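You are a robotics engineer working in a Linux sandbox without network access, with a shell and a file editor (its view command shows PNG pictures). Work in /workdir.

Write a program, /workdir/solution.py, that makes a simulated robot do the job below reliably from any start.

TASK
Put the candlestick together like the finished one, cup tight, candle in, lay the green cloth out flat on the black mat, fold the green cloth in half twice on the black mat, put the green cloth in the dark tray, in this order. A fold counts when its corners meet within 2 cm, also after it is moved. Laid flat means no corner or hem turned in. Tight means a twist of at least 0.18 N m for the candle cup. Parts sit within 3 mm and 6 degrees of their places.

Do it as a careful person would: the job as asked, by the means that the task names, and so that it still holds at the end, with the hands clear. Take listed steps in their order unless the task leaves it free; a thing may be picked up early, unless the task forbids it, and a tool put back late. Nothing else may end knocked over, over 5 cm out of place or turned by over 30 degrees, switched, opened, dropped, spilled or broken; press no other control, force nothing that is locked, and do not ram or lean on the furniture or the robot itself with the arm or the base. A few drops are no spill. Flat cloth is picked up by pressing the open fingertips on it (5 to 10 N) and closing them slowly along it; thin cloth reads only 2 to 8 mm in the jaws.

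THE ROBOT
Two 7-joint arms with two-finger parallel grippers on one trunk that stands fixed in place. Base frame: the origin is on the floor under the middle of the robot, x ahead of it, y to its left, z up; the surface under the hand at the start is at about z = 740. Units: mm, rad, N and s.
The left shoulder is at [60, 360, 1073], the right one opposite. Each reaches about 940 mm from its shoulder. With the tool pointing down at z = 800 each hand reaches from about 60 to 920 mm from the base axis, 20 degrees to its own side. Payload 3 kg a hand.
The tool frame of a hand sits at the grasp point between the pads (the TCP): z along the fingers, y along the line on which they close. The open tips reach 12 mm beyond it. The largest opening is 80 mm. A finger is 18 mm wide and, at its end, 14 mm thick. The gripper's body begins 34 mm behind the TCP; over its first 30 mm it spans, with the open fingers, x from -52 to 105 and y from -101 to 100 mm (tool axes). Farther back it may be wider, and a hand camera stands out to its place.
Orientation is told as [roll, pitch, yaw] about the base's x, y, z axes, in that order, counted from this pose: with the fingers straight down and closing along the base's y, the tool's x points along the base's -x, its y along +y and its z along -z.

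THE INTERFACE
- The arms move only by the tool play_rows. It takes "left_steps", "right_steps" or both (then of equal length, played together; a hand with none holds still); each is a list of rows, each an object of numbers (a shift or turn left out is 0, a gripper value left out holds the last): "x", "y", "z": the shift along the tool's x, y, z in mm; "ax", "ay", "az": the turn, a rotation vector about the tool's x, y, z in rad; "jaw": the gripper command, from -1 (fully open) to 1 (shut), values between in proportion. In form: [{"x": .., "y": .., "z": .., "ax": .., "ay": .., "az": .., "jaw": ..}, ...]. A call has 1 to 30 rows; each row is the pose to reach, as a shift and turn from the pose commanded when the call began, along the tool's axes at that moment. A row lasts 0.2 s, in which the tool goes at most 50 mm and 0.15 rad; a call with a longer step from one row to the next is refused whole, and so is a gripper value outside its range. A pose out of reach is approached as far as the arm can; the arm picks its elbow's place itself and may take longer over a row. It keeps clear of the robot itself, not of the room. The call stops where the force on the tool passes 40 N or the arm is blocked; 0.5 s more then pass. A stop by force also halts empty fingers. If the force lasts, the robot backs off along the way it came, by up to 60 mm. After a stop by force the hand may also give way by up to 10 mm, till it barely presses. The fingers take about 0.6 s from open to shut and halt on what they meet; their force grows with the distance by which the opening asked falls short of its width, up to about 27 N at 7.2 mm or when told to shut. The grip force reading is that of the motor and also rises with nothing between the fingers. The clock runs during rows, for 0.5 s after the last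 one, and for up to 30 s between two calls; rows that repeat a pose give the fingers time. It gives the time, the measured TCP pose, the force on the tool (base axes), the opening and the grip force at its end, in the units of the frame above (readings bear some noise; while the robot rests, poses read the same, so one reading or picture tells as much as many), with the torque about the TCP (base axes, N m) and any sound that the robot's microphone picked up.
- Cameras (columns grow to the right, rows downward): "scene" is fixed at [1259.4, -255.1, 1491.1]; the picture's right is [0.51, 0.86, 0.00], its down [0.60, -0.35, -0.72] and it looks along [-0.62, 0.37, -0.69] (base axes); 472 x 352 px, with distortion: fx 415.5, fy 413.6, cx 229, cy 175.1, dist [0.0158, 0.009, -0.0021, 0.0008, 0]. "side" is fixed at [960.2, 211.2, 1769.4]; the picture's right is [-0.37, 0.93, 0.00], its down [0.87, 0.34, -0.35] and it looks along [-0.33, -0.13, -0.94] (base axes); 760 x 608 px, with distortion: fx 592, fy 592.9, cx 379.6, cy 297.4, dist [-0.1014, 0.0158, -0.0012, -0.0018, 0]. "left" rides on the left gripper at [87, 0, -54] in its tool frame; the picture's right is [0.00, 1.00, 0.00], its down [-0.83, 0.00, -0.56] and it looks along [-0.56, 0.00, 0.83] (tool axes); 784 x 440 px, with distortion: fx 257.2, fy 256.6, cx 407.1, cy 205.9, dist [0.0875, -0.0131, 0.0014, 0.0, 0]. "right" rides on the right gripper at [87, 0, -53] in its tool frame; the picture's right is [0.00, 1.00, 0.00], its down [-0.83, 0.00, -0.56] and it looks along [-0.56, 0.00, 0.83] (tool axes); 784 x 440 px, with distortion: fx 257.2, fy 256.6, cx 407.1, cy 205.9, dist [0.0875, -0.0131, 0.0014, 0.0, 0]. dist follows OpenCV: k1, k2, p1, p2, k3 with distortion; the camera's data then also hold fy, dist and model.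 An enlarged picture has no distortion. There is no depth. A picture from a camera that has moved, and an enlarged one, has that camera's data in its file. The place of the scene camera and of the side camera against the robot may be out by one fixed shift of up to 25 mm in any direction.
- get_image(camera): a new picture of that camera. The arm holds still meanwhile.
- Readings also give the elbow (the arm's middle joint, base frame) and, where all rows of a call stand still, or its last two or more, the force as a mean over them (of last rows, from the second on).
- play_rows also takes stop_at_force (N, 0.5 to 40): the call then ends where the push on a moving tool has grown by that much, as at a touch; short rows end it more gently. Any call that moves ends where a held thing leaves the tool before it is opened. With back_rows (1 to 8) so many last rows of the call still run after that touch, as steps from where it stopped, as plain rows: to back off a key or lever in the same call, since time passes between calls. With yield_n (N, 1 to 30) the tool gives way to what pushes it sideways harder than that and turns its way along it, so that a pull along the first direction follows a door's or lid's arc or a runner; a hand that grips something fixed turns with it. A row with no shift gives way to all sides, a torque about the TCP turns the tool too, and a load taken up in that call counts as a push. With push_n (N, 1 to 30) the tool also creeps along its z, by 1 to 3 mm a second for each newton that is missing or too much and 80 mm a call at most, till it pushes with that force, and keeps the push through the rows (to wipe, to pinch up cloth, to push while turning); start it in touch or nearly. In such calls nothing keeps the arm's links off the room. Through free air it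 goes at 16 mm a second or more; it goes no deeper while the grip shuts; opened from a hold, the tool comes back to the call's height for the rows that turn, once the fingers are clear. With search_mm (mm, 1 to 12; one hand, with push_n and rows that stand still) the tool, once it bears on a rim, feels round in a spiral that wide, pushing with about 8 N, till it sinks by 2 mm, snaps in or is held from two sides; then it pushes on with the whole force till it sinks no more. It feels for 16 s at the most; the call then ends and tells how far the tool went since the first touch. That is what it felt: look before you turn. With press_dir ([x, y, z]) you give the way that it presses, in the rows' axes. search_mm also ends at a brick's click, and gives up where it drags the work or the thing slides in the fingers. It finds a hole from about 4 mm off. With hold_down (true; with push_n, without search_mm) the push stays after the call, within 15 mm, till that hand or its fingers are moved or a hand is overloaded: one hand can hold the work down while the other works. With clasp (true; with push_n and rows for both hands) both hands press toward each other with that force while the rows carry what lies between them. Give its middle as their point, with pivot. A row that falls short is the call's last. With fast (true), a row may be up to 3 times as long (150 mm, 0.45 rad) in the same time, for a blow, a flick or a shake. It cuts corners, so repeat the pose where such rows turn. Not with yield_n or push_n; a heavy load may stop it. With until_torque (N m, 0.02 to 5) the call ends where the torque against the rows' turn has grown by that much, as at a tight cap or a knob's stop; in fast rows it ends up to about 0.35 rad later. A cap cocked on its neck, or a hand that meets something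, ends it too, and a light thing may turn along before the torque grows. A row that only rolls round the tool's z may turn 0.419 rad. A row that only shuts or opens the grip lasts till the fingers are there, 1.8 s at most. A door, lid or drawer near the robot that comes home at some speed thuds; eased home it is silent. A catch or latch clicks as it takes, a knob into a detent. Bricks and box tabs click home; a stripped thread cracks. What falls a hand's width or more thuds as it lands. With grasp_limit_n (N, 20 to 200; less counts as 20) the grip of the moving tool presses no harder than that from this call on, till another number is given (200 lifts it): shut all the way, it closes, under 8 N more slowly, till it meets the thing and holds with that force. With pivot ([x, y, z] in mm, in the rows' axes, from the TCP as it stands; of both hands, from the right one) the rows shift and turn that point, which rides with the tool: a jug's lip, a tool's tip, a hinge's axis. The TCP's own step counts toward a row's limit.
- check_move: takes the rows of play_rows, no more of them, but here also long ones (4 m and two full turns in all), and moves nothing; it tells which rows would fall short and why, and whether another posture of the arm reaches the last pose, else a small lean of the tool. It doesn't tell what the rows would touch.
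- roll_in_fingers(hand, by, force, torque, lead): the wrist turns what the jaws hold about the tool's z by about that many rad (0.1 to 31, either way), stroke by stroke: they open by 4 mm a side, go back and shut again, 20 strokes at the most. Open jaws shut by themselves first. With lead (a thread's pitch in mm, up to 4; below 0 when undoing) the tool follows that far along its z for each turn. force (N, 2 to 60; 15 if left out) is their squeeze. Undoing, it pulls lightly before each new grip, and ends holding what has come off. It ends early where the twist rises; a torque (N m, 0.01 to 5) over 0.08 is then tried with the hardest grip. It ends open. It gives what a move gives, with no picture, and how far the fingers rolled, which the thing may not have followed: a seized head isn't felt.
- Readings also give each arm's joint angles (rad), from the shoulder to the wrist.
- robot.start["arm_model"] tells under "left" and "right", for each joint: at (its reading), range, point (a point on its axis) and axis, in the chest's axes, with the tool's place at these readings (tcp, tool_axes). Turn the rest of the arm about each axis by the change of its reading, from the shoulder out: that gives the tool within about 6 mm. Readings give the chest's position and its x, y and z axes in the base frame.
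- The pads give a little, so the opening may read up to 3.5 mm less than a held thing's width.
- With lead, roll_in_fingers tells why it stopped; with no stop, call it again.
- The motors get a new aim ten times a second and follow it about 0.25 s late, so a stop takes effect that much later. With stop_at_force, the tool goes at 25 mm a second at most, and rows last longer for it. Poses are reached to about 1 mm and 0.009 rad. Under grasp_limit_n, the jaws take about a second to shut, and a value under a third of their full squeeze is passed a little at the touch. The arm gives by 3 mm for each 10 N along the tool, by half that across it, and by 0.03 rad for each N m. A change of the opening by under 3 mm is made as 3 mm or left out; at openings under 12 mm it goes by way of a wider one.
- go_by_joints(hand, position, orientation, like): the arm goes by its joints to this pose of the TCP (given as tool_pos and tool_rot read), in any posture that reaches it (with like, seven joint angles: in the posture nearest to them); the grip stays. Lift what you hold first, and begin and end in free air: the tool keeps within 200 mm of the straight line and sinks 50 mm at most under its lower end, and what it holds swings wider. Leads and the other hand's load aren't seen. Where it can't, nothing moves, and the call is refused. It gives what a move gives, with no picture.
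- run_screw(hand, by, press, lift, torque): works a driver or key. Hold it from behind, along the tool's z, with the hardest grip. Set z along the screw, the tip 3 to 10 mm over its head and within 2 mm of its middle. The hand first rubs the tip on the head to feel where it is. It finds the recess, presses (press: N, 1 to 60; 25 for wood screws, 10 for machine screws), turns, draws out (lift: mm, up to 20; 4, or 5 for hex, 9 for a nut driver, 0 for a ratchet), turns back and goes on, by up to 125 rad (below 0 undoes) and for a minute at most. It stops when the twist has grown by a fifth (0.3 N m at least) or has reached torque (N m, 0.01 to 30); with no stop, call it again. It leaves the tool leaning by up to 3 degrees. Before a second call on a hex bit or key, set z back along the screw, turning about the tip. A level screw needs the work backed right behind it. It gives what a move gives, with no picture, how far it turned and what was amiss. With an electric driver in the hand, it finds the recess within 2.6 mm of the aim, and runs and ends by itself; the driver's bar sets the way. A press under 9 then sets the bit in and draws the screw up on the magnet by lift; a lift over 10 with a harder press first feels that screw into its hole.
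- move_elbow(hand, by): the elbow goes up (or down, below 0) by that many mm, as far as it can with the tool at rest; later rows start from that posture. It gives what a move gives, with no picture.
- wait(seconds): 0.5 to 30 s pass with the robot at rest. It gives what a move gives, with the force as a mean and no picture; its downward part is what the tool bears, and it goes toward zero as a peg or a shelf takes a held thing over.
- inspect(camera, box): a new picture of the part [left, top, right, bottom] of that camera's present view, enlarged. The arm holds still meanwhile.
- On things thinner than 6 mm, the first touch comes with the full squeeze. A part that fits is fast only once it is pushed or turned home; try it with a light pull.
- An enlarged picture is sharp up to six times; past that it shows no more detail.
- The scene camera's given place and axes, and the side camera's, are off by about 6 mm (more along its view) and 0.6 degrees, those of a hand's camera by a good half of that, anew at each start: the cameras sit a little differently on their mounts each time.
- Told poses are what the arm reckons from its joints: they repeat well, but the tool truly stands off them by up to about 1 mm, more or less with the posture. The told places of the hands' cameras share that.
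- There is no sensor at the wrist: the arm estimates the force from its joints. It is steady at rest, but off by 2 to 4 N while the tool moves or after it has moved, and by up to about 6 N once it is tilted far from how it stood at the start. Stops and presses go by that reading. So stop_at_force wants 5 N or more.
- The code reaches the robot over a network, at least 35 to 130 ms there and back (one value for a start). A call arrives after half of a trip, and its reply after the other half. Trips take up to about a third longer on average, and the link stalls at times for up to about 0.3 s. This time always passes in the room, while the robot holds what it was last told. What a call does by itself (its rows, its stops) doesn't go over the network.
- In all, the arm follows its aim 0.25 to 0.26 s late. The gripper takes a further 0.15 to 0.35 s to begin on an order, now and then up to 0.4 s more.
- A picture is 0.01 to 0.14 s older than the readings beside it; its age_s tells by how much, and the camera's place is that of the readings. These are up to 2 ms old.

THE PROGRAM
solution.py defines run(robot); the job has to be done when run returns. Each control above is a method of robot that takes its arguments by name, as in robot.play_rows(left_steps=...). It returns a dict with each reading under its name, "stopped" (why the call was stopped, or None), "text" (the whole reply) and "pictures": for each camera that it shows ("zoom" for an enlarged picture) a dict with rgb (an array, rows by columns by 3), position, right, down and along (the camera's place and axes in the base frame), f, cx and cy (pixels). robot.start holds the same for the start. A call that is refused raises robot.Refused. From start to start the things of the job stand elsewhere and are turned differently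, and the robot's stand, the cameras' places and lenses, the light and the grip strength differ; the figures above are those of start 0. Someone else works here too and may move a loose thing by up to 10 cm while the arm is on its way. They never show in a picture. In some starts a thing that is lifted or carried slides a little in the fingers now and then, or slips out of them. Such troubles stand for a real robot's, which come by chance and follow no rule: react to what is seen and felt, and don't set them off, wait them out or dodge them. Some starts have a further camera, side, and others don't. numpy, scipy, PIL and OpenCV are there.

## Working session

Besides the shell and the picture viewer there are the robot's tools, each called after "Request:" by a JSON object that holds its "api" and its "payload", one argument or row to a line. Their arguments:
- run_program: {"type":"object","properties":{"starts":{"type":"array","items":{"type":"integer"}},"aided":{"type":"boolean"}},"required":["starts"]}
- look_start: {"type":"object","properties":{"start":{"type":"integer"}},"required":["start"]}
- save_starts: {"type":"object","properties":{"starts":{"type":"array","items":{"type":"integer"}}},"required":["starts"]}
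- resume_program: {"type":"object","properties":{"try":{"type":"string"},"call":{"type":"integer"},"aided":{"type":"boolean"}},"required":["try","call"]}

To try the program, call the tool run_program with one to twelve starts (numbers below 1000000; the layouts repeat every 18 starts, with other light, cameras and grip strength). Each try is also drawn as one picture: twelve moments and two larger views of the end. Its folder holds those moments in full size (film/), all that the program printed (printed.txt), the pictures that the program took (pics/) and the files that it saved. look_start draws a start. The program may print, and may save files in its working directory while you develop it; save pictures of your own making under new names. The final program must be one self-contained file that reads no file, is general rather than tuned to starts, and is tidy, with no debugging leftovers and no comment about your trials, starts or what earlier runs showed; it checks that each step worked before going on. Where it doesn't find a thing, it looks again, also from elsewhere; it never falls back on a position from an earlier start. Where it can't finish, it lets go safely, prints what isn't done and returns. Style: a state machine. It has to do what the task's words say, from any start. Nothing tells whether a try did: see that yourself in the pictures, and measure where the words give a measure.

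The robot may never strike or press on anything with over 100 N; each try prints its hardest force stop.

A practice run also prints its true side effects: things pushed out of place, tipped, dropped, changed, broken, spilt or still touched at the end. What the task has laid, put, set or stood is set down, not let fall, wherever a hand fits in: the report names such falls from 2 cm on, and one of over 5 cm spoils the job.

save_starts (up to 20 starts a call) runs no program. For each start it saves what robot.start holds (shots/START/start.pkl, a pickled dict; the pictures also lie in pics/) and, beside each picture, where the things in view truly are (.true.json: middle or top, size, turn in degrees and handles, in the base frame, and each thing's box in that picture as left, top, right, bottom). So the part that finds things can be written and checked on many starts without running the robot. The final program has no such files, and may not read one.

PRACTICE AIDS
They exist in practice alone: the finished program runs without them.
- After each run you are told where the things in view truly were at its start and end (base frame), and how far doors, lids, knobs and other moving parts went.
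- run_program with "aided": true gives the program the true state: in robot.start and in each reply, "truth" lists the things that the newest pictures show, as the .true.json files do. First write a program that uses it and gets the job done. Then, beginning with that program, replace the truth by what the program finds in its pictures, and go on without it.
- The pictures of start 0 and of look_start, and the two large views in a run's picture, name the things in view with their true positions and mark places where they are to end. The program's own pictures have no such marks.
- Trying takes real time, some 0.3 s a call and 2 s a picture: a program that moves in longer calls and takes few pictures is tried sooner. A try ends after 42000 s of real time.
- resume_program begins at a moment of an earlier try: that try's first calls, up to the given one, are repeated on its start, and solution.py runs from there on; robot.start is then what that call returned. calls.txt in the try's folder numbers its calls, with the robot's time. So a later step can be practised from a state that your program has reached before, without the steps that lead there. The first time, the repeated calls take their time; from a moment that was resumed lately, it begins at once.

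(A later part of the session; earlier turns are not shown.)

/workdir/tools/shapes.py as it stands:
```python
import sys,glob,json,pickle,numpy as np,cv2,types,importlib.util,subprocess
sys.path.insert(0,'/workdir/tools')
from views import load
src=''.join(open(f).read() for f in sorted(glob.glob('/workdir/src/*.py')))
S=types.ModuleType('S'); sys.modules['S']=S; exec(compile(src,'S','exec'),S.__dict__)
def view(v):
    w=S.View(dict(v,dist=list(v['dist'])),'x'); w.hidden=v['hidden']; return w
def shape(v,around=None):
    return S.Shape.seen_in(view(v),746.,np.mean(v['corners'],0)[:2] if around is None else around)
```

```bash
cd /workdir; sed -n 1,300p src/60_candlestick.py
```

```text
# ---------------------------------------------------------------------------------------------------------------
# The candlestick
# ---------------------------------------------------------------------------------------------------------------

@dataclass
class Grasp:
    pose: Pose
    opening: float
    width: float  # that the fingers should find
    righting: np.ndarray = dataclasses.field(default_factory=lambda: np.zeros(2))  # the lean it can take off a part
    merit: float = 0.0
    room: float = 0.0


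class CandlestickWork:
    """Stands the foot clear of the mat and builds on it, all with the right hand."""

    SEAT = {BALL: 28.0, STEM: 54.0, COLLAR: 104.0, PAN: 120.0, CUP: 131.0, CANDLE: 146.0}  # over the table
    LOOK = 215.0  # the TCP's height over the table when it locates a part
    PALM = 31.0  # the rod may reach this far into the hand
    THREAD = 24.0  # the cup turns this far before it begins to get tight
    CUP_TRAVEL = 4.0  # and sinks so much meanwhile
    SLID = 24.0  # a held part may have slid so far down in the fingers
    PRESS = 20.0  # on the cup: it lets the foot stand a twist of 0.3 N m before it turns along
    TWIST = 0.21

    def __init__(self, bench):
        self.bench, self.arms = bench, bench.arms
        self.stances = {}  # of the foot and the loose parts
        self.stack = []  # what is on the foot
        self.held = None
        self.load = np.zeros((0, 3))  # the held part's rings, in the tool frame
        self.width = 0.0
        self.over_foot = None  # the part that would land on the foot if it slipped now
        self.foot_placed = False
        self.close_error = np.zeros(3)  # what the camera errs by at close range, in its own axes
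        self.screwed = 0.0
        self.tight = False

    @property
    def hand(self):
        return self.arms.aim["right"]

    def holds(self):
        return abs(self.arms.width("right") - self.width) < 3.0

    def check_hold(self):
        if self.held and not self.holds():
            raise Setback("the " + self.held.name + " slipped out of the fingers")

    def move(self, *poses, **options):
        stopped = self.arms.move("right", *poses, **options)
        self.check_hold()
        if stopped:
            raise Setback("the right hand was stopped")

    # Where the parts are -----------------------------------------------------------------------------------------

    def shape(self, part):
        """The foot's outline takes in the brass that is on it."""
        steps = list(part.profile)
        for upper in [upper for upper in self.stack if part is FOOT and upper.colour is brass]:
            seat = self.SEAT[upper] + self.CUP_TRAVEL * max(0.0, 1.0 - self.screwed / self.THREAD) * (upper is CUP)
            raised = [(seat + height, radius) for height, radius in upper.profile]
            steps += [step for step in raised if step[0] >= steps[-1][0] and step != steps[-1]]
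        return dataclasses.replace(part, profile=tuple(steps))

    def note(self, part, place, lean=(0.0, 0.0)):
        """Keep a part's stance, and the room that it takes up."""
        stance = self.stances[part] = Stance(self.shape(part), self.bench.spot(place), lean)
        if stance.tilt:
            top = stance.points[..., 2].max() - self.bench.table_z
            heights = np.linspace(0.2, 0.8, math.ceil(part.height / 15.0)) * part.height
            self.bench.standing[part.name] = [(stance.on_axis(height)[:2], part.radius + 2.0, top) for height in heights]
            return
        profile = stance.part.profile
        cylinders = [(max(low[1], high[1]), high[0]) for low, high in zip(profile, profile[1:])]
        if part is FOOT:
            cylinders += [(ROD_RADIUS, ROD_TOP)] + [(CANDLE.radius, self.SEAT[CANDLE] + WICK_TOP)] * (CANDLE in self.stack)
        if part is CANDLE:
            cylinders.append((2.0, WICK_TOP))
        self.bench.standing[part.name] = [(stance.place, radius, top) for radius, top in cylinders
                                          if not any(wider >= radius and taller > top for wider, taller in cylinders)]

    def forget(self, part):
        self.stances.pop(part, None)
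        self.bench.standing.pop(part.name, None)

    def find(self):
        """Look for the foot and the loose parts, also from other places if need be."""
        wanted = {self.shape(part): part for part in PARTS if part not in self.stack}
        for shift in ((0.0, 0.0), (0.0, 130.0), (-30.0, -60.0)):
            found = find_parts(self.bench.look_beside_mat(shift), list(wanted), self.bench.table_z, self.bench.taken)
            for shape, stance in found.items():
                self.note(wanted[shape], stance.place, stance.lean)
            missing = [part for shape, part in wanted.items() if shape not in found]
            if not missing:
                self.over_foot = None
                return
        if missing != [self.over_foot]:
            raise Setback("not to be seen: " + ", ".join(part.name for part in missing))
        self.seat(self.over_foot)

    def sight(self, part, reach, any_way_up=False):
        """Locate a part in an enlarged picture from where the hand is.  Tells how far off it was."""
        stance = self.stances[part]
        view = self.arms.zoom("right", stance.points.reshape(-1, 1, 3) + (reach + 5.0) * SQUARE)
        view.position = view.position - self.arms.lens("right").axes @ self.close_error
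        fit, seen = (locate_any_way_up([view], stance.part, stance.spot, reach) if any_way_up
                     else locate([view], stance, reach))
        if fit < (0.33 if part is FOOT else 0.45):
            raise Setback("the " + part.name + " is not where it was")
        self.note(part, seen.place, seen.lean)
        return norm(seen.place - stance.place)

    def sight_from_above(self, part, pose):
        for _ in range(3):
            before = self.stances[part].place
            self.travel(pose)
            if self.sight(part, 14.0, True) < 5.0:
                return
            pose = pose.moved(at(self.stances[part].place - before, 0.0))
        raise Setback("the " + part.name + " does not stay in its place")

    def true_up_camera(self):
        """Seen from opposite sides the foot must be in one place: that tells the camera's error at this range."""
        views = []
        here = Pose(self.stances[FOOT].spot + self.LOOK * UP, self.hand.yaw)
        turned = [here.turned(turn) for turn in (-math.pi, math.pi, -2.5, 2.5)]
        for pose in (here, max(turned, key=lambda pose: yaw_allowed("right", pose))):
            self.sight_from_above(FOOT, pose)
            views.append((self.stances[FOOT].place, self.arms.pose("right").axes))
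        (first, first_axes), (second, second_axes) = views
        error = np.linalg.solve((first_axes - second_axes)[:2, :2], first - second)
        if norm(error) < 4.0:
            shift = at(second_axes[:2, :2] @ error, 0.0)
            self.close_error += self.arms.lens("right").axes.T @ shift
            self.note(FOOT, second - shift[:2])

    # Choosing a grasp --------------------------------------------------------------------------------------------

    def leaning_poses(self, point, ahead, tilts, opening):
        """Poses that lean one way and close level on a point, raised a little if the table demands it."""
        ground = self.bench.spot(point)[2]
        highest = max(point[2], ground + 10.0) + 7.5
        low = heading("right", point) + YAW_RANGE["right"][0]
        for flip, tilt in itertools.product((0.0, math.pi), tilts):
            pose = Pose(point, low + (ahead + flip - low) % (2 * math.pi), tilt * way(ahead))
            pose = pose.at_height(max(point[2], self.bench.resting(pose, opening, ground, 1.2).point[2]))
            if pose.point[2] < highest and yaw_allowed("right", pose) and reach_left("right", pose) >= 0.0:
                yield pose

    def standing_grasps(self, stance):
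        """From straight above if the arm reaches that far, else leaning outward as little as may be."""
        part, out = stance.part, heading("right", stance.place)
        point = stance.on_axis(part.grip)
        poses = [Pose(point, out + turn) for turn in np.arange(*YAW_RANGE["right"], 0.17)]
        if reach_left("right", poses[0]) < 6.0:
            poses = [pose.moved(at(-4.0 * pose.lean, 0.0)) for turn in (0.0, -0.2, 0.2, -0.45, 0.45)
                     for pose in self.leaning_poses(point, out + turn, np.arange(0.1, 0.82, 0.05), 40.0)]
        return [Grasp(pose, part.width + spare, part.width, merit=0.2 * spare + 6.0 * min(pose.axes[2, 0], 0.0)
                      - (0.5 * norm(pose.lean) or 0.8 * abs(pose.yaw - self.hand.yaw)))
                for pose in poses for spare in (20.0, 12.0)]

    def fallen_grasps(self, stance):
        """Best across the axis and leaning toward the bottom, for then the hand can right the part by leaning back."""
        part, bottom = stance.part, angle_of(stance.lean)
        height, width = part.waist
        if stance.tilt > 3.0:
            ways = [(angle, height, width, 0.0, True) for angle in np.arange(0.0, 6.2, 0.39)]
        else:
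            ways = [(bottom + back + skew, height, width, skew, not skew and (part.reversible or not back))
                    for back in (0.0, math.pi) for skew in (0.0, -0.4, 0.4, -0.75, 0.75)]
            ways += [(bottom + side, part.height / 2, part.height, 0.2, False)
                     for side in (-ON_SIDE, ON_SIDE) if part.height < 60.0]
        grasps = []
        for ahead, height, width, skew, rights in ways:
            opening = min(width + 16.0 + 0.6 * part.height * abs(skew), 80.0)
            tilts = (0.0, 0.2, 0.4, 0.6, 0.8) + (0.44, 0.47, 0.5, 0.53, 0.56, 0.7, 0.85) * rights
            for pose in self.leaning_poses(stance.on_axis(height), ahead, tilts, opening):
                turn = self.righting(stance, pose, way(ahead), opening) if rights else 0.0
                merit = 9.0 * turn - 6.0 * abs(skew) - max(norm(pose.lean), turn - norm(pose.lean))
                grasps.append(Grasp(pose, opening, width, turn * way(ahead), merit))
        return grasps

    def righting(self, stance, pose, ahead, opening):
        """How much of a quarter turn the hand can give a part and still set it down; nought if too little."""
        load = (stance.points - pose.point) @ pose.axes
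        for turn in np.arange(min(stance.tilt, ON_SIDE), ON_SIDE - stance.part.slack - 0.01, -0.04):
            after = Pose(np.zeros(3), pose.yaw, pose.lean - turn * ahead)
            if self.bench.resting(after, opening, after.place(load)[..., 2].min(), 1.0).point[2] <= 0.0:
                return turn
        return 0.0

    def grasps(self, stance, ignore=()):
        """The grasps of a part, best first: with room all round."""
        grasps = self.fallen_grasps(stance) if stance.tilt else self.standing_grasps(stance)
        for grasp in grasps:
            grasp.room = self.bench.room_for("right", grasp.pose, grasp.opening, (stance.part.name, *ignore))
            grasp.merit += (min(grasp.room, 14.0) - 30.0 * (grasp.room < 4.0)
                            + 0.3 * min(reach_left("right", grasp.pose), 10.0))
        return sorted(grasps, key=lambda grasp: -grasp.merit)

    def room_to_grasp(self, stance, ignore=()):
        return next((grasp.room for grasp in self.grasps(stance, ignore)), -math.inf)

    # Moving the parts --------------------------------------------------------------------------------------------

    def travel(self, goal, opening=None):
        """Up, across and down to a pose, no higher than is needed to keep the hand and its load clear of things."""
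        bench, start = self.bench, self.hand
        width = max(self.arms.width("right"), opening or 0.0)
        load = self.load.reshape(-1, 3)[::2]
        count = math.ceil(max(norm((goal.point - start.point)[:2]) / 25.0, start.angle_to(goal) / 0.25)) + 1
        level = max(start.point[2], goal.point[2])
        for z in [*np.arange(level, bench.table_z + bench.CRUISE, 25.0), max(level, bench.table_z + bench.CRUISE)]:
            across = [start.blend(goal, share).at_height(z) for share in np.linspace(0.0, 1.0, count + 1)]
            swept = (np.r_[hand_points(pose, width), forearm_points("right", pose), pose.place(load)] for pose in across)
            if all(bench.room(points) >= 12.0 and points[:, 2].min() > bench.table_z + 10.0 for points in swept):
                break
        step = 32.0 if self.held else 40.0
        path = [drawn_in("right", pose.at_height(z), 0.0) for pose in (start, goal)] + [goal]
        if abs(goal.yaw - start.yaw) > 0.6 and norm(path[1].point - path[0].point) < 8.0:
            self.move(path.pop(0), step=step, width=opening)
            self.arms.roll("right", goal.yaw - self.hand.yaw)
        moves = [pose for before, pose in zip([self.hand] + path, path)
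                 if norm(pose.point - before.point) + pose.angle_to(before) > 1e-3]
        if moves:
            self.move(*moves, step=step, width=opening)

    def choose_grasp(self, part):
        for grasp in self.grasps(self.stances[part])[:12]:
            above = grasp.pose.moved(UP * 60.0)
            if grasp.room >= 2.0 and (not self.stances[part].tilt or self.arms.can_follow({"right": [above, grasp.pose]})):
                return grasp
        raise Setback("there is no room to grasp the " + part.name)

    def look_pose(self, part, grasp):
        """From where the camera sees a part well, on the way to a grasp."""
        pose, table_z = grasp.pose, self.bench.table_z
        upright = Pose(at(pose.point, table_z + self.LOOK), pose.yaw)
        if reach_left("right", upright) > 6.0:
            return upright
        return pose.at_height(table_z + self.bench.CRUISE).moved(at(-250.0 * pose.lean, 0.0))

    def pick(self, part):
        """Look at the part from above and once more from close by, then take it."""
        arms = self.arms
        before, grasp = self.stances[part], self.choose_grasp(part)
        arms.jaws(grasp.opening, "right")
        self.sight_from_above(part, self.look_pose(part, grasp))
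        stance = self.stances[part]
        if stance.tilt or before.tilt or norm(stance.place - before.place) > 3.0:
            grasp = self.choose_grasp(part)
        else:
            grasp.pose = grasp.pose.moved(stance.spot - before.spot)
        top = stance.points[..., 2].max() if stance.tilt else stance.spot[2] + {FOOT: ROD_TOP, CANDLE: WICK_TOP}.get(part, part.height)
        self.travel(grasp.pose.at_height(self.hand.point[2]), grasp.opening)
        self.move(grasp.pose.at_height(top + TIP + 12.0))
        if self.sight(part, 8.0) > 4.5:
            raise Setback("the " + part.name + " was moved")
        arms.move("right", grasp.pose, step=5.0, stop_at_force=9.0)
        if self.hand.point[2] > grasp.pose.point[2] + 2.5:
            raise Setback("the fingers came down on something")
        if not grasp.pose.lean.any() and not stance.tilt:
            arms.centre("right", np.zeros(3), stance.place)
        arms.jaws(0.0, "right", grasp_limit_n=200.0)
        self.width = arms.width("right")
        if not -4.0 < self.width - grasp.width < (18.0 if stance.tilt else 4.0):
            self.let_go(grasp.opening)
            raise Setback("the fingers missed the " + part.name)
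        pose = arms.pose("right")
        gripped = stance.on_axis(part.waist[0] if stance.tilt else part.grip)
        self.held, self.load = part, (stance.points - pose.point) @ pose.axes
        self.load[..., 1] -= pose.axes[:, 1] @ (gripped - pose.point)
        self.forget(part)
        self.move(self.hand.moved(UP * 12.0), step=12.0)
        return grasp

    def over(self, place, height, pose=None):
        """The pose, turned like a given one or the present one, that has the held part at a height over a place."""
        low, high = heading("right", place) + np.array(YAW_RANGE["right"])
        pose = pose or self.hand.swung(np.clip(self.hand.yaw, low - 0.05, high + 0.05) - self.hand.yaw)
        points = self.load @ pose.axes.T
        return pose.to(self.bench.spot(place) + height * UP - at(points.mean((0, 1)), points[..., 2].min()))

    def let_go(self, opening):
        self.arms.jaws(opening, "right")
        self.held, self.load = None, np.zeros((0, 3))
        self.arms.move("right", self.hand.moved(UP * 30.0), step=15.0)
        self.move(self.hand.at_height(max(self.hand.point[2] + 20.0, self.bench.table_z + self.LOOK)))

    def lean_of_load(self, pose):
        """The held part's lean, were the hand in this pose."""
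        bottom = unit(pose.axes @ (self.load[0] - self.load[-1]).mean(0))
        bottom *= -1.0 if self.held.reversible and bottom[2] > 0.7 else 1.0
        tilt = math.acos(np.clip(-bottom[2], -1.0, 1.0))
        nearest = min((0.0, *self.held.falls), key=lambda rest: abs(rest - tilt) - 0.2 * (rest == 0.0))
        return nearest * way(angle_of(bottom))
```

```bash
cd /workdir; sed -n 300,570p src/60_candlestick.py; cat /tmp/t91.py
```

```text
    def ways_down(self, turned, fallen, suits, wish, enough):
        """Places for the held part and poses of the hand that fit there, best first."""
        bench, part = self.bench, self.held
        radius = max(part.radius, part.height / 2) + 15.0 if fallen else part.radius
        swings = [turned.swung(angle) for angle in sorted(np.arange(-4.8, 4.9, 0.4), key=abs)] if fallen else [None]
        tried = np.zeros((0, 2))
        for place in bench.free_places(radius, wish, enough):
            near = 480.0 < norm(place - SHOULDER["right"][:2]) < 775.0
            if not near or np.any(np.linalg.norm(tried - place, axis=1) < 18.0) or not suits(place):
                continue
            tried = np.r_[tried, [place]]
            for pose in (self.over(place, 0.0, swing) for swing in swings):
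                outward = pose.lean @ way(heading("right", place)) >= 0.5 * norm(pose.lean) - 0.3
                if (outward and (yaw_allowed("right", pose) or not fallen) and reach_left("right", pose) >= 5.0
                        and bench.room_for("right", pose, min(self.width + 18.0, 80.0)) >= 10.0):
                    yield place, pose

    def set_down(self, righting=(0.0, 0.0), suits=lambda place: True, wish=None, enough=45.0):
        """Put the held part down where it can be grasped well, having turned it toward upright as told."""
        part, arms = self.held, self.arms
        shoulder = SHOULDER["right"][:2]
        turned = Pose(self.hand.point, self.hand.yaw, self.hand.lean - righting)
        fallen = bool(norm(righting) or self.lean_of_load(turned).any())
        if wish is None:
            wish = shoulder + (640.0 if fallen else 700.0) * unit(self.hand.point[:2] - shoulder)

        def will_do(place, pose):
            stance = Stance(part, self.bench.spot(place), self.lean_of_load(pose))
            grasp = next(iter(self.grasps(stance)), None)
            return (grasp and grasp.room >= 10.0 and (not stance.tilt or grasp.righting.any())
                    and (not fallen or arms.can_follow({"right": [pose.moved(UP * 60.0), pose]})))

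        options = list(itertools.islice(self.ways_down(turned, fallen, suits, wish, enough), 60))
        if not options:
            raise Setback("there is no free place for the " + part.name)
        place, pose = next((option for option in options if will_do(*option)), options[0])
        self.travel(self.over(place, self.SLID, pose))
        arms.move("right", self.over(place, 4.0), step=5.0, stop_at_force=9.0)
        arms.move("right", self.over(place, -1.5), step=1.5, stop_at_force=6.0)
        self.note(part, arms.pose("right").place(self.load).mean((0, 1)), self.lean_of_load(self.hand))
        self.let_go(min(self.width + 18.0, 80.0))
        if fallen:
            self.find()

    def clear_way(self, part):
        """Where there is no room to grasp a part, move aside another that is in the way, or else drag it free."""
        stance = self.stances[part]
        room = self.room_to_grasp(stance)
        if room >= 4.0:
            return
        for other in [other for other in self.stances if other not in (part, FOOT)]:
            if self.room_to_grasp(stance, (other.name,)) >= 4.0 and self.room_to_grasp(self.stances[other]) >= 2.0:
                grasp = self.grasps(stance, (other.name,))[0]
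                taken = KDTree(hand_points(grasp.pose, grasp.opening)[:, :2])
                self.set_down(self.pick(other).righting, lambda place: taken.query(place)[0] > other.radius + 30.0)
                return
        if room < 2.0 and part is not FOOT:
            self.drag_free(part)

    def pressing_poses(self, stance):
        """The roomiest poses that have the lowest edge of the shut fingertips on top of a part."""
        bench, top = self.bench, at(stance.place, stance.points[..., 2].max())
        out, rated = heading("right", top), []
        leans = [tilt * way(out + aside) for tilt in (0.3, 0.55, 0.8, 1.0) for aside in (0.0, -0.6, 0.6)]
        for lean, turn in itertools.product([np.zeros(2)] + leans, np.arange(*YAW_RANGE["right"], 0.3)):
            tips = hand_points(Pose(np.zeros(3), out + turn, lean), 0.0, slice(2))
            pose = Pose(top - tips[tips[:, 2] < tips[:, 2].min() + 1.0].mean(0), out + turn, lean)
            if reach_left("right", pose) > 2.0 and bench.resting(pose, 0.0, bench.mat_z).point[2] < pose.point[2]:
                rated.append((bench.room_for("right", pose, 0.0, (stance.part.name,)), pose))
        rated.sort(key=lambda pair: 12.0 * norm(pair[1].lean) - min(pair[0], 15.0))
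        return [pose for room, pose in rated if room >= 3.0][:8]

    def way_out(self, stance):
        """A short stroke that takes a part to where it can be grasped, and the pose in which it begins."""
        bench, ignore, poses = self.bench, (stance.part.name,), self.pressing_poses(stance)
        body = stance.points.reshape(-1, 3)[::3]
        for far in (35.0, 60.0, 90.0):
            strokes = [at(np.outer(np.linspace(0.0, far, 6), way(angle)), 0.0) for angle in np.arange(0.0, 6.2, 0.39)]
            rated = [([bench.room(body + step, ignore) for step in steps], steps) for steps in strokes]
            for rooms, steps in sorted(rated, key=lambda pair: -sum(pair[0])):
                goal = Stance(stance.part, stance.spot + steps[-1], stance.lean)
                if (min(rooms[1:]) < min(rooms[0] + 1.0, 3.0) or norm(goal.place - SHOULDER["right"][:2]) > 850.0
                        or not bench.grid.lookup(bench.top, goal.place - [40.0, 0.0], False)):
                    continue
                pose = next((pose for pose in poses if reach_left("right", pose.moved(steps[-1])) > 0.0 and all(
                    bench.room_for("right", pose.moved(step), 0.0, ignore) >= 3.0 for step in steps)), None)
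                if pose and self.room_to_grasp(goal) >= 8.0:
                    return pose, steps[-1]
        raise Setback("the " + stance.part.name + " is hemmed in or out of reach")

    def drag_free(self, part):
        """Press the shut fingers on a part and draw it to where it can be grasped."""
        pose, stroke = self.way_out(self.stances[part])
        self.arms.jaws(0.0, "right")
        self.travel(pose.moved(UP * 15.0))
        self.arms.move("right", pose.moved(-UP * 4.0), step=2.0, stop_at_force=6.0)
        self.arms.move("right", self.hand.moved(stroke), step=5.0, push_n=7.0, press_dir=(-UP @ pose.axes).tolist())
        self.bench.rise("right")
        self.find()

    def take(self, part):
        """Get a part upright into the upright hand, fetching it nearer and righting it first if need be."""
        for _ in range(6):
            self.clear_way(part)
            grasp = self.pick(part)
            if not grasp.pose.lean.any() and not self.lean_of_load(self.hand).any():
                return
            self.set_down(grasp.righting)
        raise Setback("the " + part.name + " could not be taken upright")

    def put_back(self):
        """After a setback: what the hand still holds is put on the table."""
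        if self.held and self.holds():
            self.bench.rise("right")
            self.set_down()
        self.held, self.load = None, np.zeros((0, 3))
        self.arms.jaws(min(self.arms.width("right") + 16.0, 80.0), "right")
        self.bench.rise("right")

    # Building ----------------------------------------------------------------------------------------------------

    def suits_foot(self, place, room=15.0):
        """Whether the finished candlestick would be out of the way of the work on the mat, with room round it."""
        bench = self.bench
        poses = [Pose(at(place, bench.table_z + 140.0), yaw) for yaw in np.arange(0.0, 6.2, 0.7)]
        return (bench.mat.outside(place) > 155.0 + 5.0 * room and place[1] < bench.mat.centre[1]
                and all(bench.room_for("right", pose, 50.0, (FOOT.name,)) >= room for pose in poses))

    def foot_stands_clear(self):
        """Once the collar is on, the foot cannot be carried by its rod any more and has to do where it is."""
        return self.foot_placed and (COLLAR in self.stack or self.suits_foot(self.stances[FOOT].place, 4.0))

    def stand_foot(self):
        self.take(FOOT)
        self.set_down(suits=self.suits_foot, wish=self.bench.mat.centre + [-150.0, -480.0], enough=20.0)
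        self.true_up_camera()
        self.foot_placed = True

    def bottom(self):
        """How high the held part's bottom is over the foot's."""
        return self.arms.pose("right").place(self.load[0].mean(0))[2] - self.stances[FOOT].spot[2]

    def lower(self, entry, end, deep):
        """Lower the held part onto the rod or into the cup, feeling for the way in where it stays on the rim."""
        arms, self.over_foot = self.arms, self.held
        above = entry + self.SLID
        self.sight_from_above(FOOT, self.over(self.stances[FOOT].place, max(self.LOOK - self.held.grip, above)))
        place = self.stances[FOOT].place
        self.move(self.over(place, above), step=30.0)
        arms.move("right", self.over(place, entry + 10.0), step=5.0, stop_at_force=7.0)
        arms.centre("right", self.load[0].mean(0), place)
        if self.sight(FOOT, 6.0) > 3.5:
            raise Setback("the foot was moved")
        self.note(FOOT, place)
        for feeling in ({}, {}, {"search_mm": 5.0}, {"search_mm": 5.0}):
            arms.move("right", self.hand.moved(UP * (end - self.bottom())), step=4.0, stop_at_force=7.0)
            self.check_hold()
            if self.bottom() < deep:
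                return
            arms.play({"right": [self.hand] * 2}, push_n=7.0, **feeling)
        if not self.has_caught():
            raise Setback("the " + self.held.name + " did not go in")

    def has_caught(self):
        """Whether a light pull finds the held part fast on the foot, as when it has slid in the fingers and so is
        deeper than it seems."""
        start = self.hand
        self.arms.move("right", start.moved(UP * 7.0), step=2.0, rest=3)
        caught = self.arms.force("right")[2] < -6.0
        if caught:
            self.arms.move("right", start, step=2.0, stop_at_force=20.0)
        return caught

    def seat(self, part):
        """From now on the part belongs to the foot."""
        self.forget(part)
        self.stack.append(part)
        self.held = self.over_foot = None
        self.note(FOOT, self.stances[FOOT].place)

    def thread(self, part):
        """Slide a part down the rod as far as the hand can follow it."""
        self.take(part)
        end = max(self.SEAT[part] - 2.0, ROD_TOP - self.PALM - part.grip)
        self.lower(ROD_TOP, end, min(end + 12.0, ROD_TOP - 11.0))
        self.seat(part)
        self.let_go(part.width + 18.0)

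    def yaw_range(self):
        return heading("right", self.stances[FOOT].place) + np.array(YAW_RANGE["right"])

    def set_on_cup(self):
        """Set the cup on the rod's thread and give it a first turn."""
        self.take(CUP)
        self.travel(Pose(self.stances[FOOT].spot + self.LOOK * UP, self.yaw_range()[1]))
        self.lower(ROD_TOP, self.SEAT[CUP] - 2.0, ROD_TOP - 3.5)
        self.seat(CUP)
        self.turn_cup(2 * math.pi, self.PRESS)
        self.let_go(CUP.width + 18.0)

    def grip_cup(self):
        """Take the cup anew, with the wrist wound back."""
        arms, high = self.arms, self.yaw_range()[1]
        arms.jaws(CUP.width + 20.0, "right")
        self.sight_from_above(FOOT, Pose(self.stances[FOOT].spot + self.LOOK * UP, high))
        self.move(Pose(self.stances[FOOT].spot + (self.SEAT[CUP] + CUP.grip + 2.0) * UP, high), step=15.0)
        arms.centre("right", np.zeros(3), self.stances[FOOT].place)
        arms.jaws(0.0, "right")
        if abs(arms.width("right") - CUP.width) > 4.0:
            raise Setback("the fingers missed the cup")

    def turn_cup(self, angle, press):
        """Turn the cup under pressure, no farther than the wrist goes."""
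        arms, before = self.arms, self.hand.yaw
        if arms.force("right")[2] < press - 6.0:
            arms.play({"right": [self.hand] * 4}, push_n=press)
        arms.roll("right", max(-angle, self.yaw_range()[0] - before), 0.3, push_n=press)
        self.screwed += before - self.hand.yaw
        self.note(FOOT, self.stances[FOOT].place)

    def twist_cup(self):
        """Turn the cup on in small steps under pressure.  Tells whether the twist shows it to be tight."""
        lowest = self.stances[FOOT].spot[2] + self.SEAT[CUP] + CUP.grip - 8.0
        twists = []
        while self.hand.yaw > self.yaw_range()[0] + 0.2 and self.hand.point[2] > lowest:
            self.turn_cup(0.2, self.PRESS)
            twists.append(self.arms.twist("right"))
            if len(twists) >= 5 and np.mean(twists[-5:]) > self.TWIST:
                return True
        return len(twists) >= 3 and np.mean(twists[-3:]) > self.TWIST

    def tighten_cup(self):
        for _ in range(12):
            self.grip_cup()
            if self.screwed < self.THREAD - 0.5:
                self.turn_cup(self.THREAD - self.screwed, 6.0)
            else:
                self.tight = self.twist_cup()
            self.let_go(CUP.width + 20.0)
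            if self.tight:
                return
        raise Setback("the cup does not get tight")

    def put_in_candle(self):
        self.take(CANDLE)
        self.lower(self.SEAT[CUP] + CUP.height, self.SEAT[CANDLE] - 2.0, self.SEAT[CANDLE] + 10.0)
        self.arms.play({"right": [self.hand] * 6}, push_n=15.0)
        self.seat(CANDLE)
        self.let_go(CANDLE.width + 18.0)

    def check_candle(self):
        """The candle must be seen standing on the foot's axis, as deep as the cup lets it."""
        hidden = self.SEAT[CUP] + CUP.height - self.SEAT[CANDLE]
        profile = tuple((max(height - hidden, 0.0), radius) for height, radius in CANDLE.profile)
        for yaw in (self.hand.yaw, 0.0, 1.5):
            self.sight_from_above(FOOT, Pose(self.stances[FOOT].spot + self.bench.CRUISE * UP, yaw))
            seated = Stance(dataclasses.replace(CANDLE, profile=profile),
                            self.stances[FOOT].spot + (self.SEAT[CANDLE] + hidden) * UP)
            fit, seen = locate([self.arms.zoom("right", seated.points.reshape(-1, 1, 3) + 12.0 * SQUARE)], seated, 8.0)
            if fit > 0.4 and norm(seen.place - seated.place) < 4.5:
                return
        self.over_foot = self.stack.pop()
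        raise Setback("the candle does not stand in the cup")
exec(open('/workdir/tools/survey.py').read())
import time
d='/workdir/runs/049_start91'; fs=files(d); z=740.4
fs=[f for f in fs if '_right' in f and int(os.path.basename(f)[:3])>=54]
err=np.array([0.1,-0.4,-5.4,0.0006,0.0014,0.0097])
for b in range(3):
    V=[mk(f).correct(err) for f in fs[5*b:5*b+5]]
    t=time.process_time(); found=S.find_parts(V,list(S.PARTS),z)
    print(b,round(time.process_time()-t,1),{p.name:(s.place.round().tolist(),round(s.tilt,2)) for p,s in found.items()})
    fit,st=S.locate_any_way_up(V,S.STEM,np.array([621,-168,z]),6.0); print('   stem at truth',round(fit,2),st.place,st.lean)
```

```bash
cd /workdir; sed -n 130,301p src/30_table.py; cat dev/logged.py; cat dev/cloth4.py; cat dev/dbg.py
```

```text
    """The rim of the dark tray, or None.  Only steep views count, for its floor shines in the others."""
    grid = Grid((450, -700), (1150, 800), 2.5)
    points = at(grid.xy, table_z + TRAY_RIM)
    shown = np.array([view.sees(points) & (np.linalg.norm(grid.xy - view.position[:2], axis=-1) < 480.0)
                      for view in views])
    votes = np.array([view.sample(points, brown(view)) > 0.5 for view in views]) & shown
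    dark = ndimage.binary_fill_holes(votes.sum(0) > 0.7 * shown.sum(0))
    for patch in patches(opened(dark, 10)):
        tray = Rectangle.around(grid.xy[patch])
        if 190 < tray.size.min() and tray.size.max() < 260 and patch.sum() * grid.cell ** 2 > 0.9 * tray.size.prod():
            return tray
    return None


def map_table(views, mat, grid, table_z):
    """Where the table is, and how high things may stand on it: all space is solid that no view looks through."""
    bare = []
    for view in views:
        green_share, blue_share, _ = view.tint
        wood = (np.abs(green_share - 1.0) < 0.09) & (blue_share > 0.86) & (blue_share < 1.3)
        mask = view.paint(wood.astype(np.uint8), at(grid.xy[mat.outside(grid.xy) < 3.0], table_z))
        bare.append(opened(mask | cloth_pixels(view), 2) & (view.hidden == 0))

    def looked_through(points):
        pixels = [np.clip(view.project(points), 0, view.size - 1).round().astype(int) for view in views]
        return sum(view.sees(points) & mask[spots[..., 1], spots[..., 0]]
                   for view, mask, spots in zip(views, bare, pixels))

    free = looked_through(at(grid.xy, table_z))
    wood = patches(opened(free > 1, 2))[0]
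    hull = cv2.convexHull(np.argwhere(wood)[:, ::-1].astype(np.int32))
    columns = np.flatnonzero(wood.any(0))
    fronts = grid.xy[wood.argmax(0)[columns], columns]
    slope, start = siegelslopes(*fronts.T)
    top = (cv2.fillConvexPoly(np.zeros(grid.shape, np.uint8), hull, 1) > 0) & (grid.xy @ [1.0, -slope] >= start)
    solid, heights = opened(top & (free == 0), 1), np.zeros(grid.shape)
    for height in np.arange(10.0, 290.0, 10.0):
        heights[solid] = height
        solid[solid] = looked_through(at(grid.xy[solid], table_z + height)) == 0
    return top, heights


@dataclass
class Tip:
    """A point of the cloth's outline that is worth a pinch."""
    point: np.ndarray
    inward: np.ndarray
    sides: np.ndarray  # the ways in which the outline leaves it
    likeness: float  # how well it looks like one of the cloth's own corners, up to 1
    depth: float = 0.0  # how much farther in than usual the pinch is to sit


class Shape:
    """The cloth from above."""

    @classmethod
    def seen_in(cls, view, z, around):
        """The cloth near a place, or None."""
        grid = Grid(around - 330, around + 330, 1.0)
        found = patches(opened(closed(view.sample(at(grid.xy, z), cloth_pixels(view)) > 0.5, 2), 1.5))
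        return cls(view, z, grid, found[0]) if found and found[0].sum() > 3000 else None

    def __init__(self, view, z, grid, mask):
        self.grid, points = grid, at(grid.xy, z)
        self.mask = ndimage.binary_fill_holes(mask)
        self.shown = view.sees(points)
        self.outline = self.grid.outline(self.mask)
        self.area = float(self.mask.sum())
        self.centre = self.grid.xy[self.mask].mean(0)
        colour = view.sample(points).astype(float) + 1
        paleness = colour[..., 0] / colour[..., 1]
        self.stripes = self.mask & (paleness > (np.percentile(paleness[self.mask], 35) + 1) / 2)

    @property
    def whole(self):
        return bool(self.shown[grown(self.mask, 3)].all())

    def covers(self, points):
        return self.grid.lookup(self.mask, points, False)

    def corners(self):
        """The outline's points nearest to the corners of the rectangle round it."""
        return [self.outline[np.argmin(np.linalg.norm(self.outline - corner, axis=1))]
                for corner in Rectangle.around(self.outline).corners()]

    def meeting_points(self):
        """Taken as four-sided: where its edges would meet, and how far the cloth stays short of each such point."""
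        frame, points, gaps = Rectangle.around(self.outline), [], []
        local = frame.local(self.outline)
        for signs in SQUARE[:, :2]:
            inset = frame.size / 2 - local * signs
            edges = []
            for along, across in (inset.T, inset.T[::-1]):
                on_edge = (along > 35.0) & (along < 110.0) & (across < 35.0)
                edges.append(np.polyfit(along[on_edge], across[on_edge], 1) if on_edge.sum() > 10 else np.zeros(2))
            (slope, start), (other_slope, other_start) = edges
            meeting = np.linalg.lstsq([[-slope, 1.0], [1.0, -other_slope]], [start, other_start], rcond=None)[0]
            points.append(frame.place((frame.size / 2 - meeting) * signs))
            gaps.append((inset - meeting).sum(1).min() / math.sqrt(2))
        return np.array(points), np.array(gaps)

    def misfit(self, size):
        """By how many mm the outline departs from a rectangle of this size, in its sides, corners or area."""
        points, gaps = self.meeting_points()
        sides = np.linalg.norm(points - np.roll(points, -1, 0), axis=1)
        return max(np.abs(sides - np.tile(size, 2)).max(), 1.6 * gaps.max(),
                   1.5 * abs(self.area - math.prod(size)) / sum(size))

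    def corner_faults(self):
        """Taken as the open cloth: by about how many mm it is turned in at each corner, going by the hems' lengths,
        by how blunt the corner is and by its stripes."""
        corners, tips = np.array(self.corners()), self.tips()
        short = CLOTH_SIDE - np.linalg.norm(corners - np.roll(corners, -1, 0), axis=1)
        likeness = np.array([max((tip.likeness for tip in tips if norm(tip.point - corner) < 15.0), default=0.0)
                             for corner in corners])
        return np.max([short, np.roll(short, 1), 1.5 * self.meeting_points()[1], 24.0 * (1.0 - likeness)], 0)

    def tips(self, bluntest=2.45):
        ring = ndimage.gaussian_filter1d(self.outline, 1.5, axis=0, mode="wrap")
        back, ahead = np.roll(ring, 22, 0) - ring, np.roll(ring, -22, 0) - ring
        angles = np.arctan2(ahead[:, 0] * back[:, 1] - ahead[:, 1] * back[:, 0], (back * ahead).sum(1)) % (2 * math.pi)
        sharpest = ndimage.minimum_filter1d(angles, 25, mode="wrap")
        tips = []
        for k in np.flatnonzero((angles == sharpest) & (angles < bluntest)):
            around = np.roll(self.outline, 50 - k, 0)[:101]
            if self.grid.lookup(self.shown, around[50] + 8 * box_corners((-1, 1), (-1, 1), (0,))[:, :2]).all():
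                near = around[40:61]
                point = near[np.argmin(near @ (unit(back[k]) + unit(ahead[k])))]
                sides = np.array([unit(around[80:92].mean(0) - around[55:62].mean(0)),
                                  unit(around[9:21].mean(0) - around[39:46].mean(0))])
                tips.append(Tip(point, unit(sides.sum(0)), sides, self.corner_likeness(point, sides)))
        return tips

    def hem_ends(self, tip):
        """How far the outline runs straight on from a tip: a point near the end of each long run."""
        ring = np.roll(self.outline, -np.argmin(np.linalg.norm(self.outline - tip.point, axis=1)), 0) - tip.point
        ends = []
        for turning in (1, -1):
            run = ring[::turning]
            straight = [k for k in range(40, min(len(run) // 2, 330), 4) if norm(run[k]) < CLOTH_SIDE
                        and np.abs(run[:k] @ left_of(unit(run[k]))).max() < 8.0]
            if straight and norm(run[straight[-1]]) > 175.0:
                along = unit(run[straight[-1]])
                for back in (30.0, 70.0):
                    point = tip.point + run[np.argmin(np.abs(run[:straight[-1]] @ along - norm(run[straight[-1]]) + back))]
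                    ends.append(Tip(point, turning * left_of(along), np.array([along, -along]), 0.0))
        return ends

    def weave(self, point):
        """The direction of the threads near a point, up to a quarter turn."""
        slopes = np.gradient(ndimage.gaussian_filter(self.stripes.astype(float), 2.0))
        slope = slopes[0] + 1j * slopes[1]
        weight = np.exp(-((self.grid.xy - point) ** 2).sum(-1) / 35.0 ** 2) * ~grown(~self.mask, 4)
        return float(np.angle((weight * slope ** 4 / (np.abs(slope) ** 2 + 1e-9)).sum()) / 4)

    def corner_likeness(self, point, sides):
        """A true corner is square, and the stripes run along one of its hems at their proper distances."""
        along, across = np.meshgrid(np.arange(4.0, 46.0, 2.0), np.arange(1.0, 66.0, 1.0))
        best = 0.0
        for first, second in (sides, sides[::-1]):
            for slant in np.linspace(-0.2, 0.2, 5):
                spots = point + along[..., None] * first + (across + slant * along)[..., None] * second
                inside = self.covers(spots)
                seen = self.grid.lookup(self.stripes, spots, False)
                for start, scale in itertools.product((0.0, STRIPE_WIDTH), (0.86, 0.93, 1.0, 1.06)):
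                    due = (across / scale + start) % STRIPE_PITCH < STRIPE_WIDTH
                    due &= inside & (across > 1.5 * start)
                    overlap = 2 * (seen & due).sum() / (seen.sum() + due.sum() + 1)
                    best = max(best, overlap * min(1.0, inside.mean() + 0.1))
        return best * math.exp(-(sides[0] @ sides[1] / 0.55) ** 2)


def cloth_report(job,spy,label):
    s=job.shape; t=spy.truth.get('green cloth',{}); P,g=s.meeting_points(); sides=np.linalg.norm(P-np.roll(P,-1,0),axis=1)
    log('MEAS',json.dumps(dict(label=label,n=spy.n,shot=_shots[0],t=spy.clock,folds=job.folds,sides=sides.round(1).tolist(),gaps=g.round(1).tolist(),area=round(s.area),pts=P.round(1).tolist(),misfit=round(s.misfit(job.SIZES[job.folds]),1),faults=s.corner_faults().round(1).tolist() if s.area>.9*292**2 else None,corners=t.get('own_corners'),open=t.get('lies_open'))))
import json
def watched(robot):
    spy=Spy(robot); job=Job(spy); watch_stick(spy,job.stick); watch_cloth(spy); last=['']
    su=job.cloth.standing_up
    def su2(s): r=su(s); log('STANDING',round(r,1)); return r
    job.cloth.standing_up=su2
    def hook(name):
        f=getattr(job,name)
        def g():
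            log('STATE',name,'t',spy.clock,'rt',round(_time.time()-_T0))
            try: r=f()
            except Exception as e:
                log('SETBACK',name,e,'' if isinstance(e,Setback) else _tb.format_exc()); last[0]='setback'; raise
            if name=='survey': b=job.bench; log('mat',b.mat,{h:np.r_[e[:3],e[3:]*1000] for h,e in b.arms.camera_error.items()}); log('table',b.table_z,b.tray)
            if name in('judge_open_cloth','judge_strip','judge_packet'): cloth_report(job,spy,last[0])
            elif name!='put_cloth_down': last[0]=name if name!='spread' else 'trail' if not job.cloth.areas else 'toward' if job.cloth.turn_over else 'away'
            job.cloth.label=last[0]
            return r
        setattr(job,name,g)
    for s in State:
        if s is not State.END: hook(s.name.lower())
    return spy,job
def run(robot):
    spy,job=watched(robot)
    try: job.run()
    finally: log('JOB END',spy.clock,job.done)
import json
_cams={}; _n=[0]
def peek(spy,b,label,point,size=260.,cam='scene'):
    lens=View(spy.start['pictures'][cam],cam); px=lens.project(np.array(point,float)+size/2*box_corners((-1,1),(-1,1),(-.7,.7)))
    lo,hi=px.min(0),px.max(0); sz=lens.size*np.clip(np.max((hi-lo)/lens.size),1/6,.95); c=np.clip((lo+hi-sz)/2,0,lens.size-sz)
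    im=np.ascontiguousarray(spy.inspect(camera=cam,box=[int(v) for v in np.r_[c,c+sz]])['pictures']['zoom']['rgb'][:,:,::-1])
    _n[0]+=1; cv2.putText(im,label,(4,45),0,0.8,(0,255,255),2); cv2.imwrite(f'snap_{_n[0]:03d}.png',im)
    log('PEEK',json.dumps(dict(n=_n[0],label=label,shot=_shots[0],hands={h:[*b.arms.pose(h).point.round(1),b.arms.width(h)] for h in HANDS},corners=spy.truth.get('green cloth',{}).get('own_corners'))))
def cloth_job(robot,vary,budget,peek_in=('fold_first','fold_second','stow'),extra=lambda *a:None):
    k=which(robot); spy,job=watched(robot); b=job.bench; w=job.cloth; attempt=job.attempt; now=['']; passes=[0]
    def survey():
        quick_survey(b); b.cruise('right',Pose((700,b.mat.centre[1]-260,1060),0.3)); b.arms.look('right')
        clear_foot(b,spy,np.array(spy.truth['candlestick foot']['centre'][:2])); job.done[job.BUILT]=True
        return State.JUDGE_OPEN_CLOTH
    extra(spy,job); job.survey=survey; b.check_tray=lambda:None; job.TIME_LIMIT=9999.
    for n in ('carry','close_on'):
        def g(*a,f=getattr(w,n),n=n,**kw):
            r=f(*a,**kw)
            if now[0] in peek_in:
                p=np.mean([b.arms.aim[h].point for h in a[0]],0); low=p[2]<830
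                peek(spy,b,now[0][-3:]+' '+n,p-([40,0,20] if low else [0,0,70]),260.+60*(len(a[0])>1))
            return r
        setattr(w,n,g)
    def again(state):
        now[0]=state.name.lower()
        if state in(State.SURVEY,State.UNFOLD): log('V',json.dumps(vary(job,k,passes[0]))); passes[0]+=1
        new=attempt(state); rt=_time.time()-_T0
        if new is State.END and all(job.done.values()):
            log('JOB DONE',spy.clock); job.near_misses=0; new=State.UNFOLD
        if new is State.SPREAD and rt>budget or new is State.UNFOLD and rt>budget-900: return State.END
        return new
    job.attempt=again; job.let_go=lambda:None
    try: job.run()
    except Exception: log(_tb.format_exc()); print(_tb.format_exc()[-300:])
def vary(job,k,n):
    w=job.cloth; w.FOLD_OPENING,w.FOLD_INSET=[(46.,26.),(50.,26.),(44.,8.)][(k+n)%3]; job.SLACK=(12.,20.,30.)
    return dict(opening=w.FOLD_OPENING,inset=w.FOLD_INSET)
def run(robot): cloth_job(robot,vary,4400)
_shots=[0]
def top_picture(spy,view,shape,label,z):
    t=spy.truth.get('green cloth',{}); L=CLOTH_SIDE
    log(label,'area',round(shape.area/L/L,2),'truth',t.get('own_corners'),t.get('lies_open')); r=Rectangle.around(shape.outline); log('RECT',_shots[0]+1,spy.n,r.centre,r.size,round(r.yaw,2),round(shape.area/r.size.prod(),3),'top',t.get('top_z'))
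    im=np.ascontiguousarray(view.sample(at(shape.grid.xy,z)))
    px=lambda p:tuple(int(q) for q in (np.asarray(p)[:2]-shape.grid.low)[::-1])
    tips=shape.tips()
    for p in tips: cv2.circle(im,px(p.point),7,(255,0,0))
    for p in t.get('own_corners',[]): cv2.drawMarker(im,px(p),(255,0,255),cv2.MARKER_TILTED_CROSS,7)
    im=np.ascontiguousarray(im[::-1,::-1][110:-110,110:-110])
    for p in tips:
        if p.likeness>0.4: u,v=px(p.point); cv2.putText(im,f'{p.likeness*10:.0f}',(549-u+6,549-v+6),0,0.6,(255,255,0),2)
    cv2.putText(im,f"{label} {shape.area/L/L:.2f} {t.get('lies_open')} #{spy.n}",(3,20),0,0.7,(255,255,0),2)
    _shots[0]+=1; cv2.imwrite(f'top_{_shots[0]:02d}.png',im[:,:,::-1])
def watch_cloth(spy):
    init=Shape.__init__
    def keep(self,view,z,*a): self.view=view; self.z=z; init(self,view,z,*a)
    Shape.__init__=keep
    def wrapm(name,after):
        f=getattr(ClothWork,name)
        def g(self,*a,**k):
            log('>',name,*[x for x in a if isinstance(x,(str,float))]); r=f(self,*a,**k); after(self,a,r); return r
        setattr(ClothWork,name,g)
    wrapm('look',lambda s,a,r: (top_picture(spy,r.view,r,getattr(s,'label',''),r.z),setattr(s,'label','again')))
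    wrapm('pinch',lambda s,a,r: log('pinched',{h:(s.arms.width(h),g.pose.point[:2],g.inward,round(g.pose.yaw,1)) for h,g in a[0].items()}))
    wrapm('stretch',lambda s,a,r: log('span',round(r)))
    wrapm('close_on',lambda s,a,r: log('closed',{h:(s.arms.width(h),s.arms.reading[h+'_gripper_force']) for h in a[0]}))
def quick_survey(b):
    a=b.arms
    views=[a.view(a.reading['pictures'][h],h) for h in HANDS]
    b.mat=find_mat(views,b.table_z); c=b.mat.centre
    b.park('left','right')
    for p in [b.overhead('left',c+[-15,20]),Pose(at(c+[-60,230],1060),-1.57)]:
        b.cruise('left',p); views.append(a.look('left'))
    b.park('left')
    for p in [Pose(at(c+[-130,-130],1060),0),Pose(at(c+[-20,-170],1060),1.57),b.overhead('right',c+[-15,-20])]:
        b.cruise('right',p); views.append(a.look('right'))
    b.mat,a.camera_error=fit_mat_and_cameras(views,b.mat,b.table_z)
    log('mat',b.mat,{h:np.r_[e[:3],e[3:]*1000] for h,e in a.camera_error.items()})
    b.note_tray(Rectangle(c+[-5,310],np.array([225.,225]),0)); b.top=b.grid.xy[...,0]>560
def clear_foot(b,spy,foot):
    a=b.arms; S=np.array([612.,b.mat.centre[1]-435]); y=0.3
    b.cruise('right',Pose(at(foot,1060),y),width=30); a.move('right',Pose(at(foot,866),y)); a.jaws(0,'right')
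    a.move('right',Pose(at(foot,1000),y),Pose(at(S,1000),y),Pose(at(S,872),y),step=30); a.move('right',Pose(at(S,866),y),step=3); a.jaws(40,'right'); b.rise('right')
    b.standing['foot']=[(S,46,26),(S,4,141)]
def side_shot(spy,b,name,pts):
    a=b.arms; b.park('right'); p=np.mean(pts,0)
    b.cruise('left',Pose(at(p+[-215,0],1060),-math.pi,(0.45,0)),width=80); a.move('left',Pose(at(p+[-125,0],810),-math.pi,(0.45,0)))
    v=a.zoom('left',np.r_[at(pts,740),at(pts,790)]); cv2.imwrite(f'side_{name}.png',v.rgb[:,:,::-1]); b.rise('left')
```

```bash
cd /workdir; cat tools/survey.py; cat tools/joints.py; ls runs/049_start86 | head -30; ls runs/049_start86/pics | tail -20; grep -n "SETBACK\|STATE" runs/049_start86/log.txt | tail -30 | cut -c1-160
```

```text
exec(open('/workdir/tools/shapes.py').read())
import re,os,cam
np.set_printoptions(suppress=True,precision=1,linewidth=200)
CAMAX=np.array([[0,1,0],[-.83,0,-.56],[-.56,0,.83]]).T; CAMAX=S.Rotation.from_matrix(CAMAX).as_matrix()
import functools
@functools.cache
def gains(d,name):
    v=mk(f'{d}/000_{name}.png',False); return v.white_balance([v.pose.place(c) for c in S.hand_solids(80.)[:2]])
def mk(f,bal=True,name=None):
    c=cam.load(f); name=name or ('left' if '_left' in f else 'right')
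    v=S.View(c,name,gains(os.path.dirname(f),name) if bal else 1.); ax=v.told_axes@CAMAX.T; p=v.told_position-ax@np.array([87,0,-54.])
    pose=S.Pose.from_axes(p,ax,0.); v.pose=pose; v.file=f
    if '_zoom' not in f:
        for pts in S.hand_skin(80)[:3]: v.paint(v.hidden,pose.place(pts))
        m=2*int(v.focal[0]/60)+1; v.hidden=cv2.dilate(v.hidden,np.ones((m,m),np.uint8))
    return v
def files(d): return sorted(f for f in glob.glob(d+'/pics/*.png') if re.search(r'\d+_(left|right|zoom)\.png',f) and not os.path.basename(f).startswith('000'))
def survey_views(d,n=11,first=0): return [mk(f) for f in files(d)[first:first+n]]
def table_z(d):
    m=re.search(r'^table ([\d.]+)',open(d+'/log.txt').read(),re.M); return float(m.group(1)) if m else 740.
import glob,re,sys,json
for d in sorted(glob.glob(f'/workdir/runs/{sys.argv[1]}_start*'),key=lambda d:int(d.split('start')[1])):
    J={'l':None,'r':None}; out=[]; was={'l':False,'r':False}; st=''
    for l in open(d+'/log.txt'):
        if l.startswith('STATE'): st=l.split()[1]
        if 'go_by_joints' in l: out.append('UNW'+l.split("'hand': '")[1][0])
        for h,j in re.findall(r'\|([lr]) n\d+ .*?J(\[.*?\])',l):
            j=json.loads(j); bad=j[1]<-0.7
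            if bad and not was[h]: out.append(f"{h}{l.split()[0]}:{st}:{J[h]}->{j}")
            if was[h] and not bad: out.append(f"{h}ok{l.split()[0]}")
            was[h]=bad; J[h]=j
    print(d[-2:],*out)
calls.txt
film
film.png
log.txt
pics
printed.txt
solution.py
top_01.png
top_02.png
top_03.png
top_04.png
top_05.png
top_06.png
top_07.png
top_08.png
top_09.png
top_10.png
top_11.png
top_12.png
top_13.png
top_14.png
top_15.png
top_16.png
top_17.png
top_18.png
top_19.png
top_20.png
top_21.png
top_22.png
top_23.png
805_zoom.json
805_zoom.png
823_zoom.json
823_zoom.png
842_zoom.json
842_zoom.png
862_zoom.json
862_zoom.png
885_zoom.json
885_zoom.png
905_zoom.json
905_zoom.png
915_zoom.json
915_zoom.png
934_zoom.json
934_zoom.png
964_zoom.json
964_zoom.png
985_zoom.json
985_zoom.png
2025:SETBACK spread no part of the cloth can be pinched 
2026:STATE put_cloth_down t 2666.5 rt 13754
2028:STATE judge_open_cloth t 2671.5 rt 13764
2038:STATE spread t 2676.2 rt 13779
2039:SETBACK spread no part of the cloth can be pinched 
2040:STATE put_cloth_down t 2676.2 rt 13780
2042:STATE judge_open_cloth t 2681.3 rt 13792
2052:STATE spread t 2686.2 rt 13808
2053:SETBACK spread no part of the cloth can be pinched 
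2054:STATE put_cloth_down t 2686.2 rt 13809
2056:STATE judge_open_cloth t 2691.6 rt 13821
2066:STATE spread t 2695.7 rt 13836
2067:SETBACK spread no part of the cloth can be pinched 
2068:STATE put_cloth_down t 2695.7 rt 13838
2070:STATE judge_open_cloth t 2700.4 rt 13846
2080:STATE spread t 2705.9 rt 13863
2081:SETBACK spread no part of the cloth can be pinched 
2082:STATE put_cloth_down t 2705.9 rt 13864
2084:STATE judge_open_cloth t 2710.9 rt 13873
2094:STATE spread t 2715.7 rt 13887
2095:SETBACK spread no part of the cloth can be pinched 
2096:STATE put_cloth_down t 2715.7 rt 13888
2098:STATE judge_open_cloth t 2720.0 rt 13896
2108:STATE spread t 2724.8 rt 13910
2109:SETBACK spread no part of the cloth can be pinched 
2110:STATE put_cloth_down t 2724.8 rt 13911
2112:STATE judge_open_cloth t 2730.3 rt 13923
2122:STATE spread t 2735.1 rt 13940
2123:SETBACK spread no part of the cloth can be pinched 
2124:STATE put_cloth_down t 2735.1 rt 13941
```

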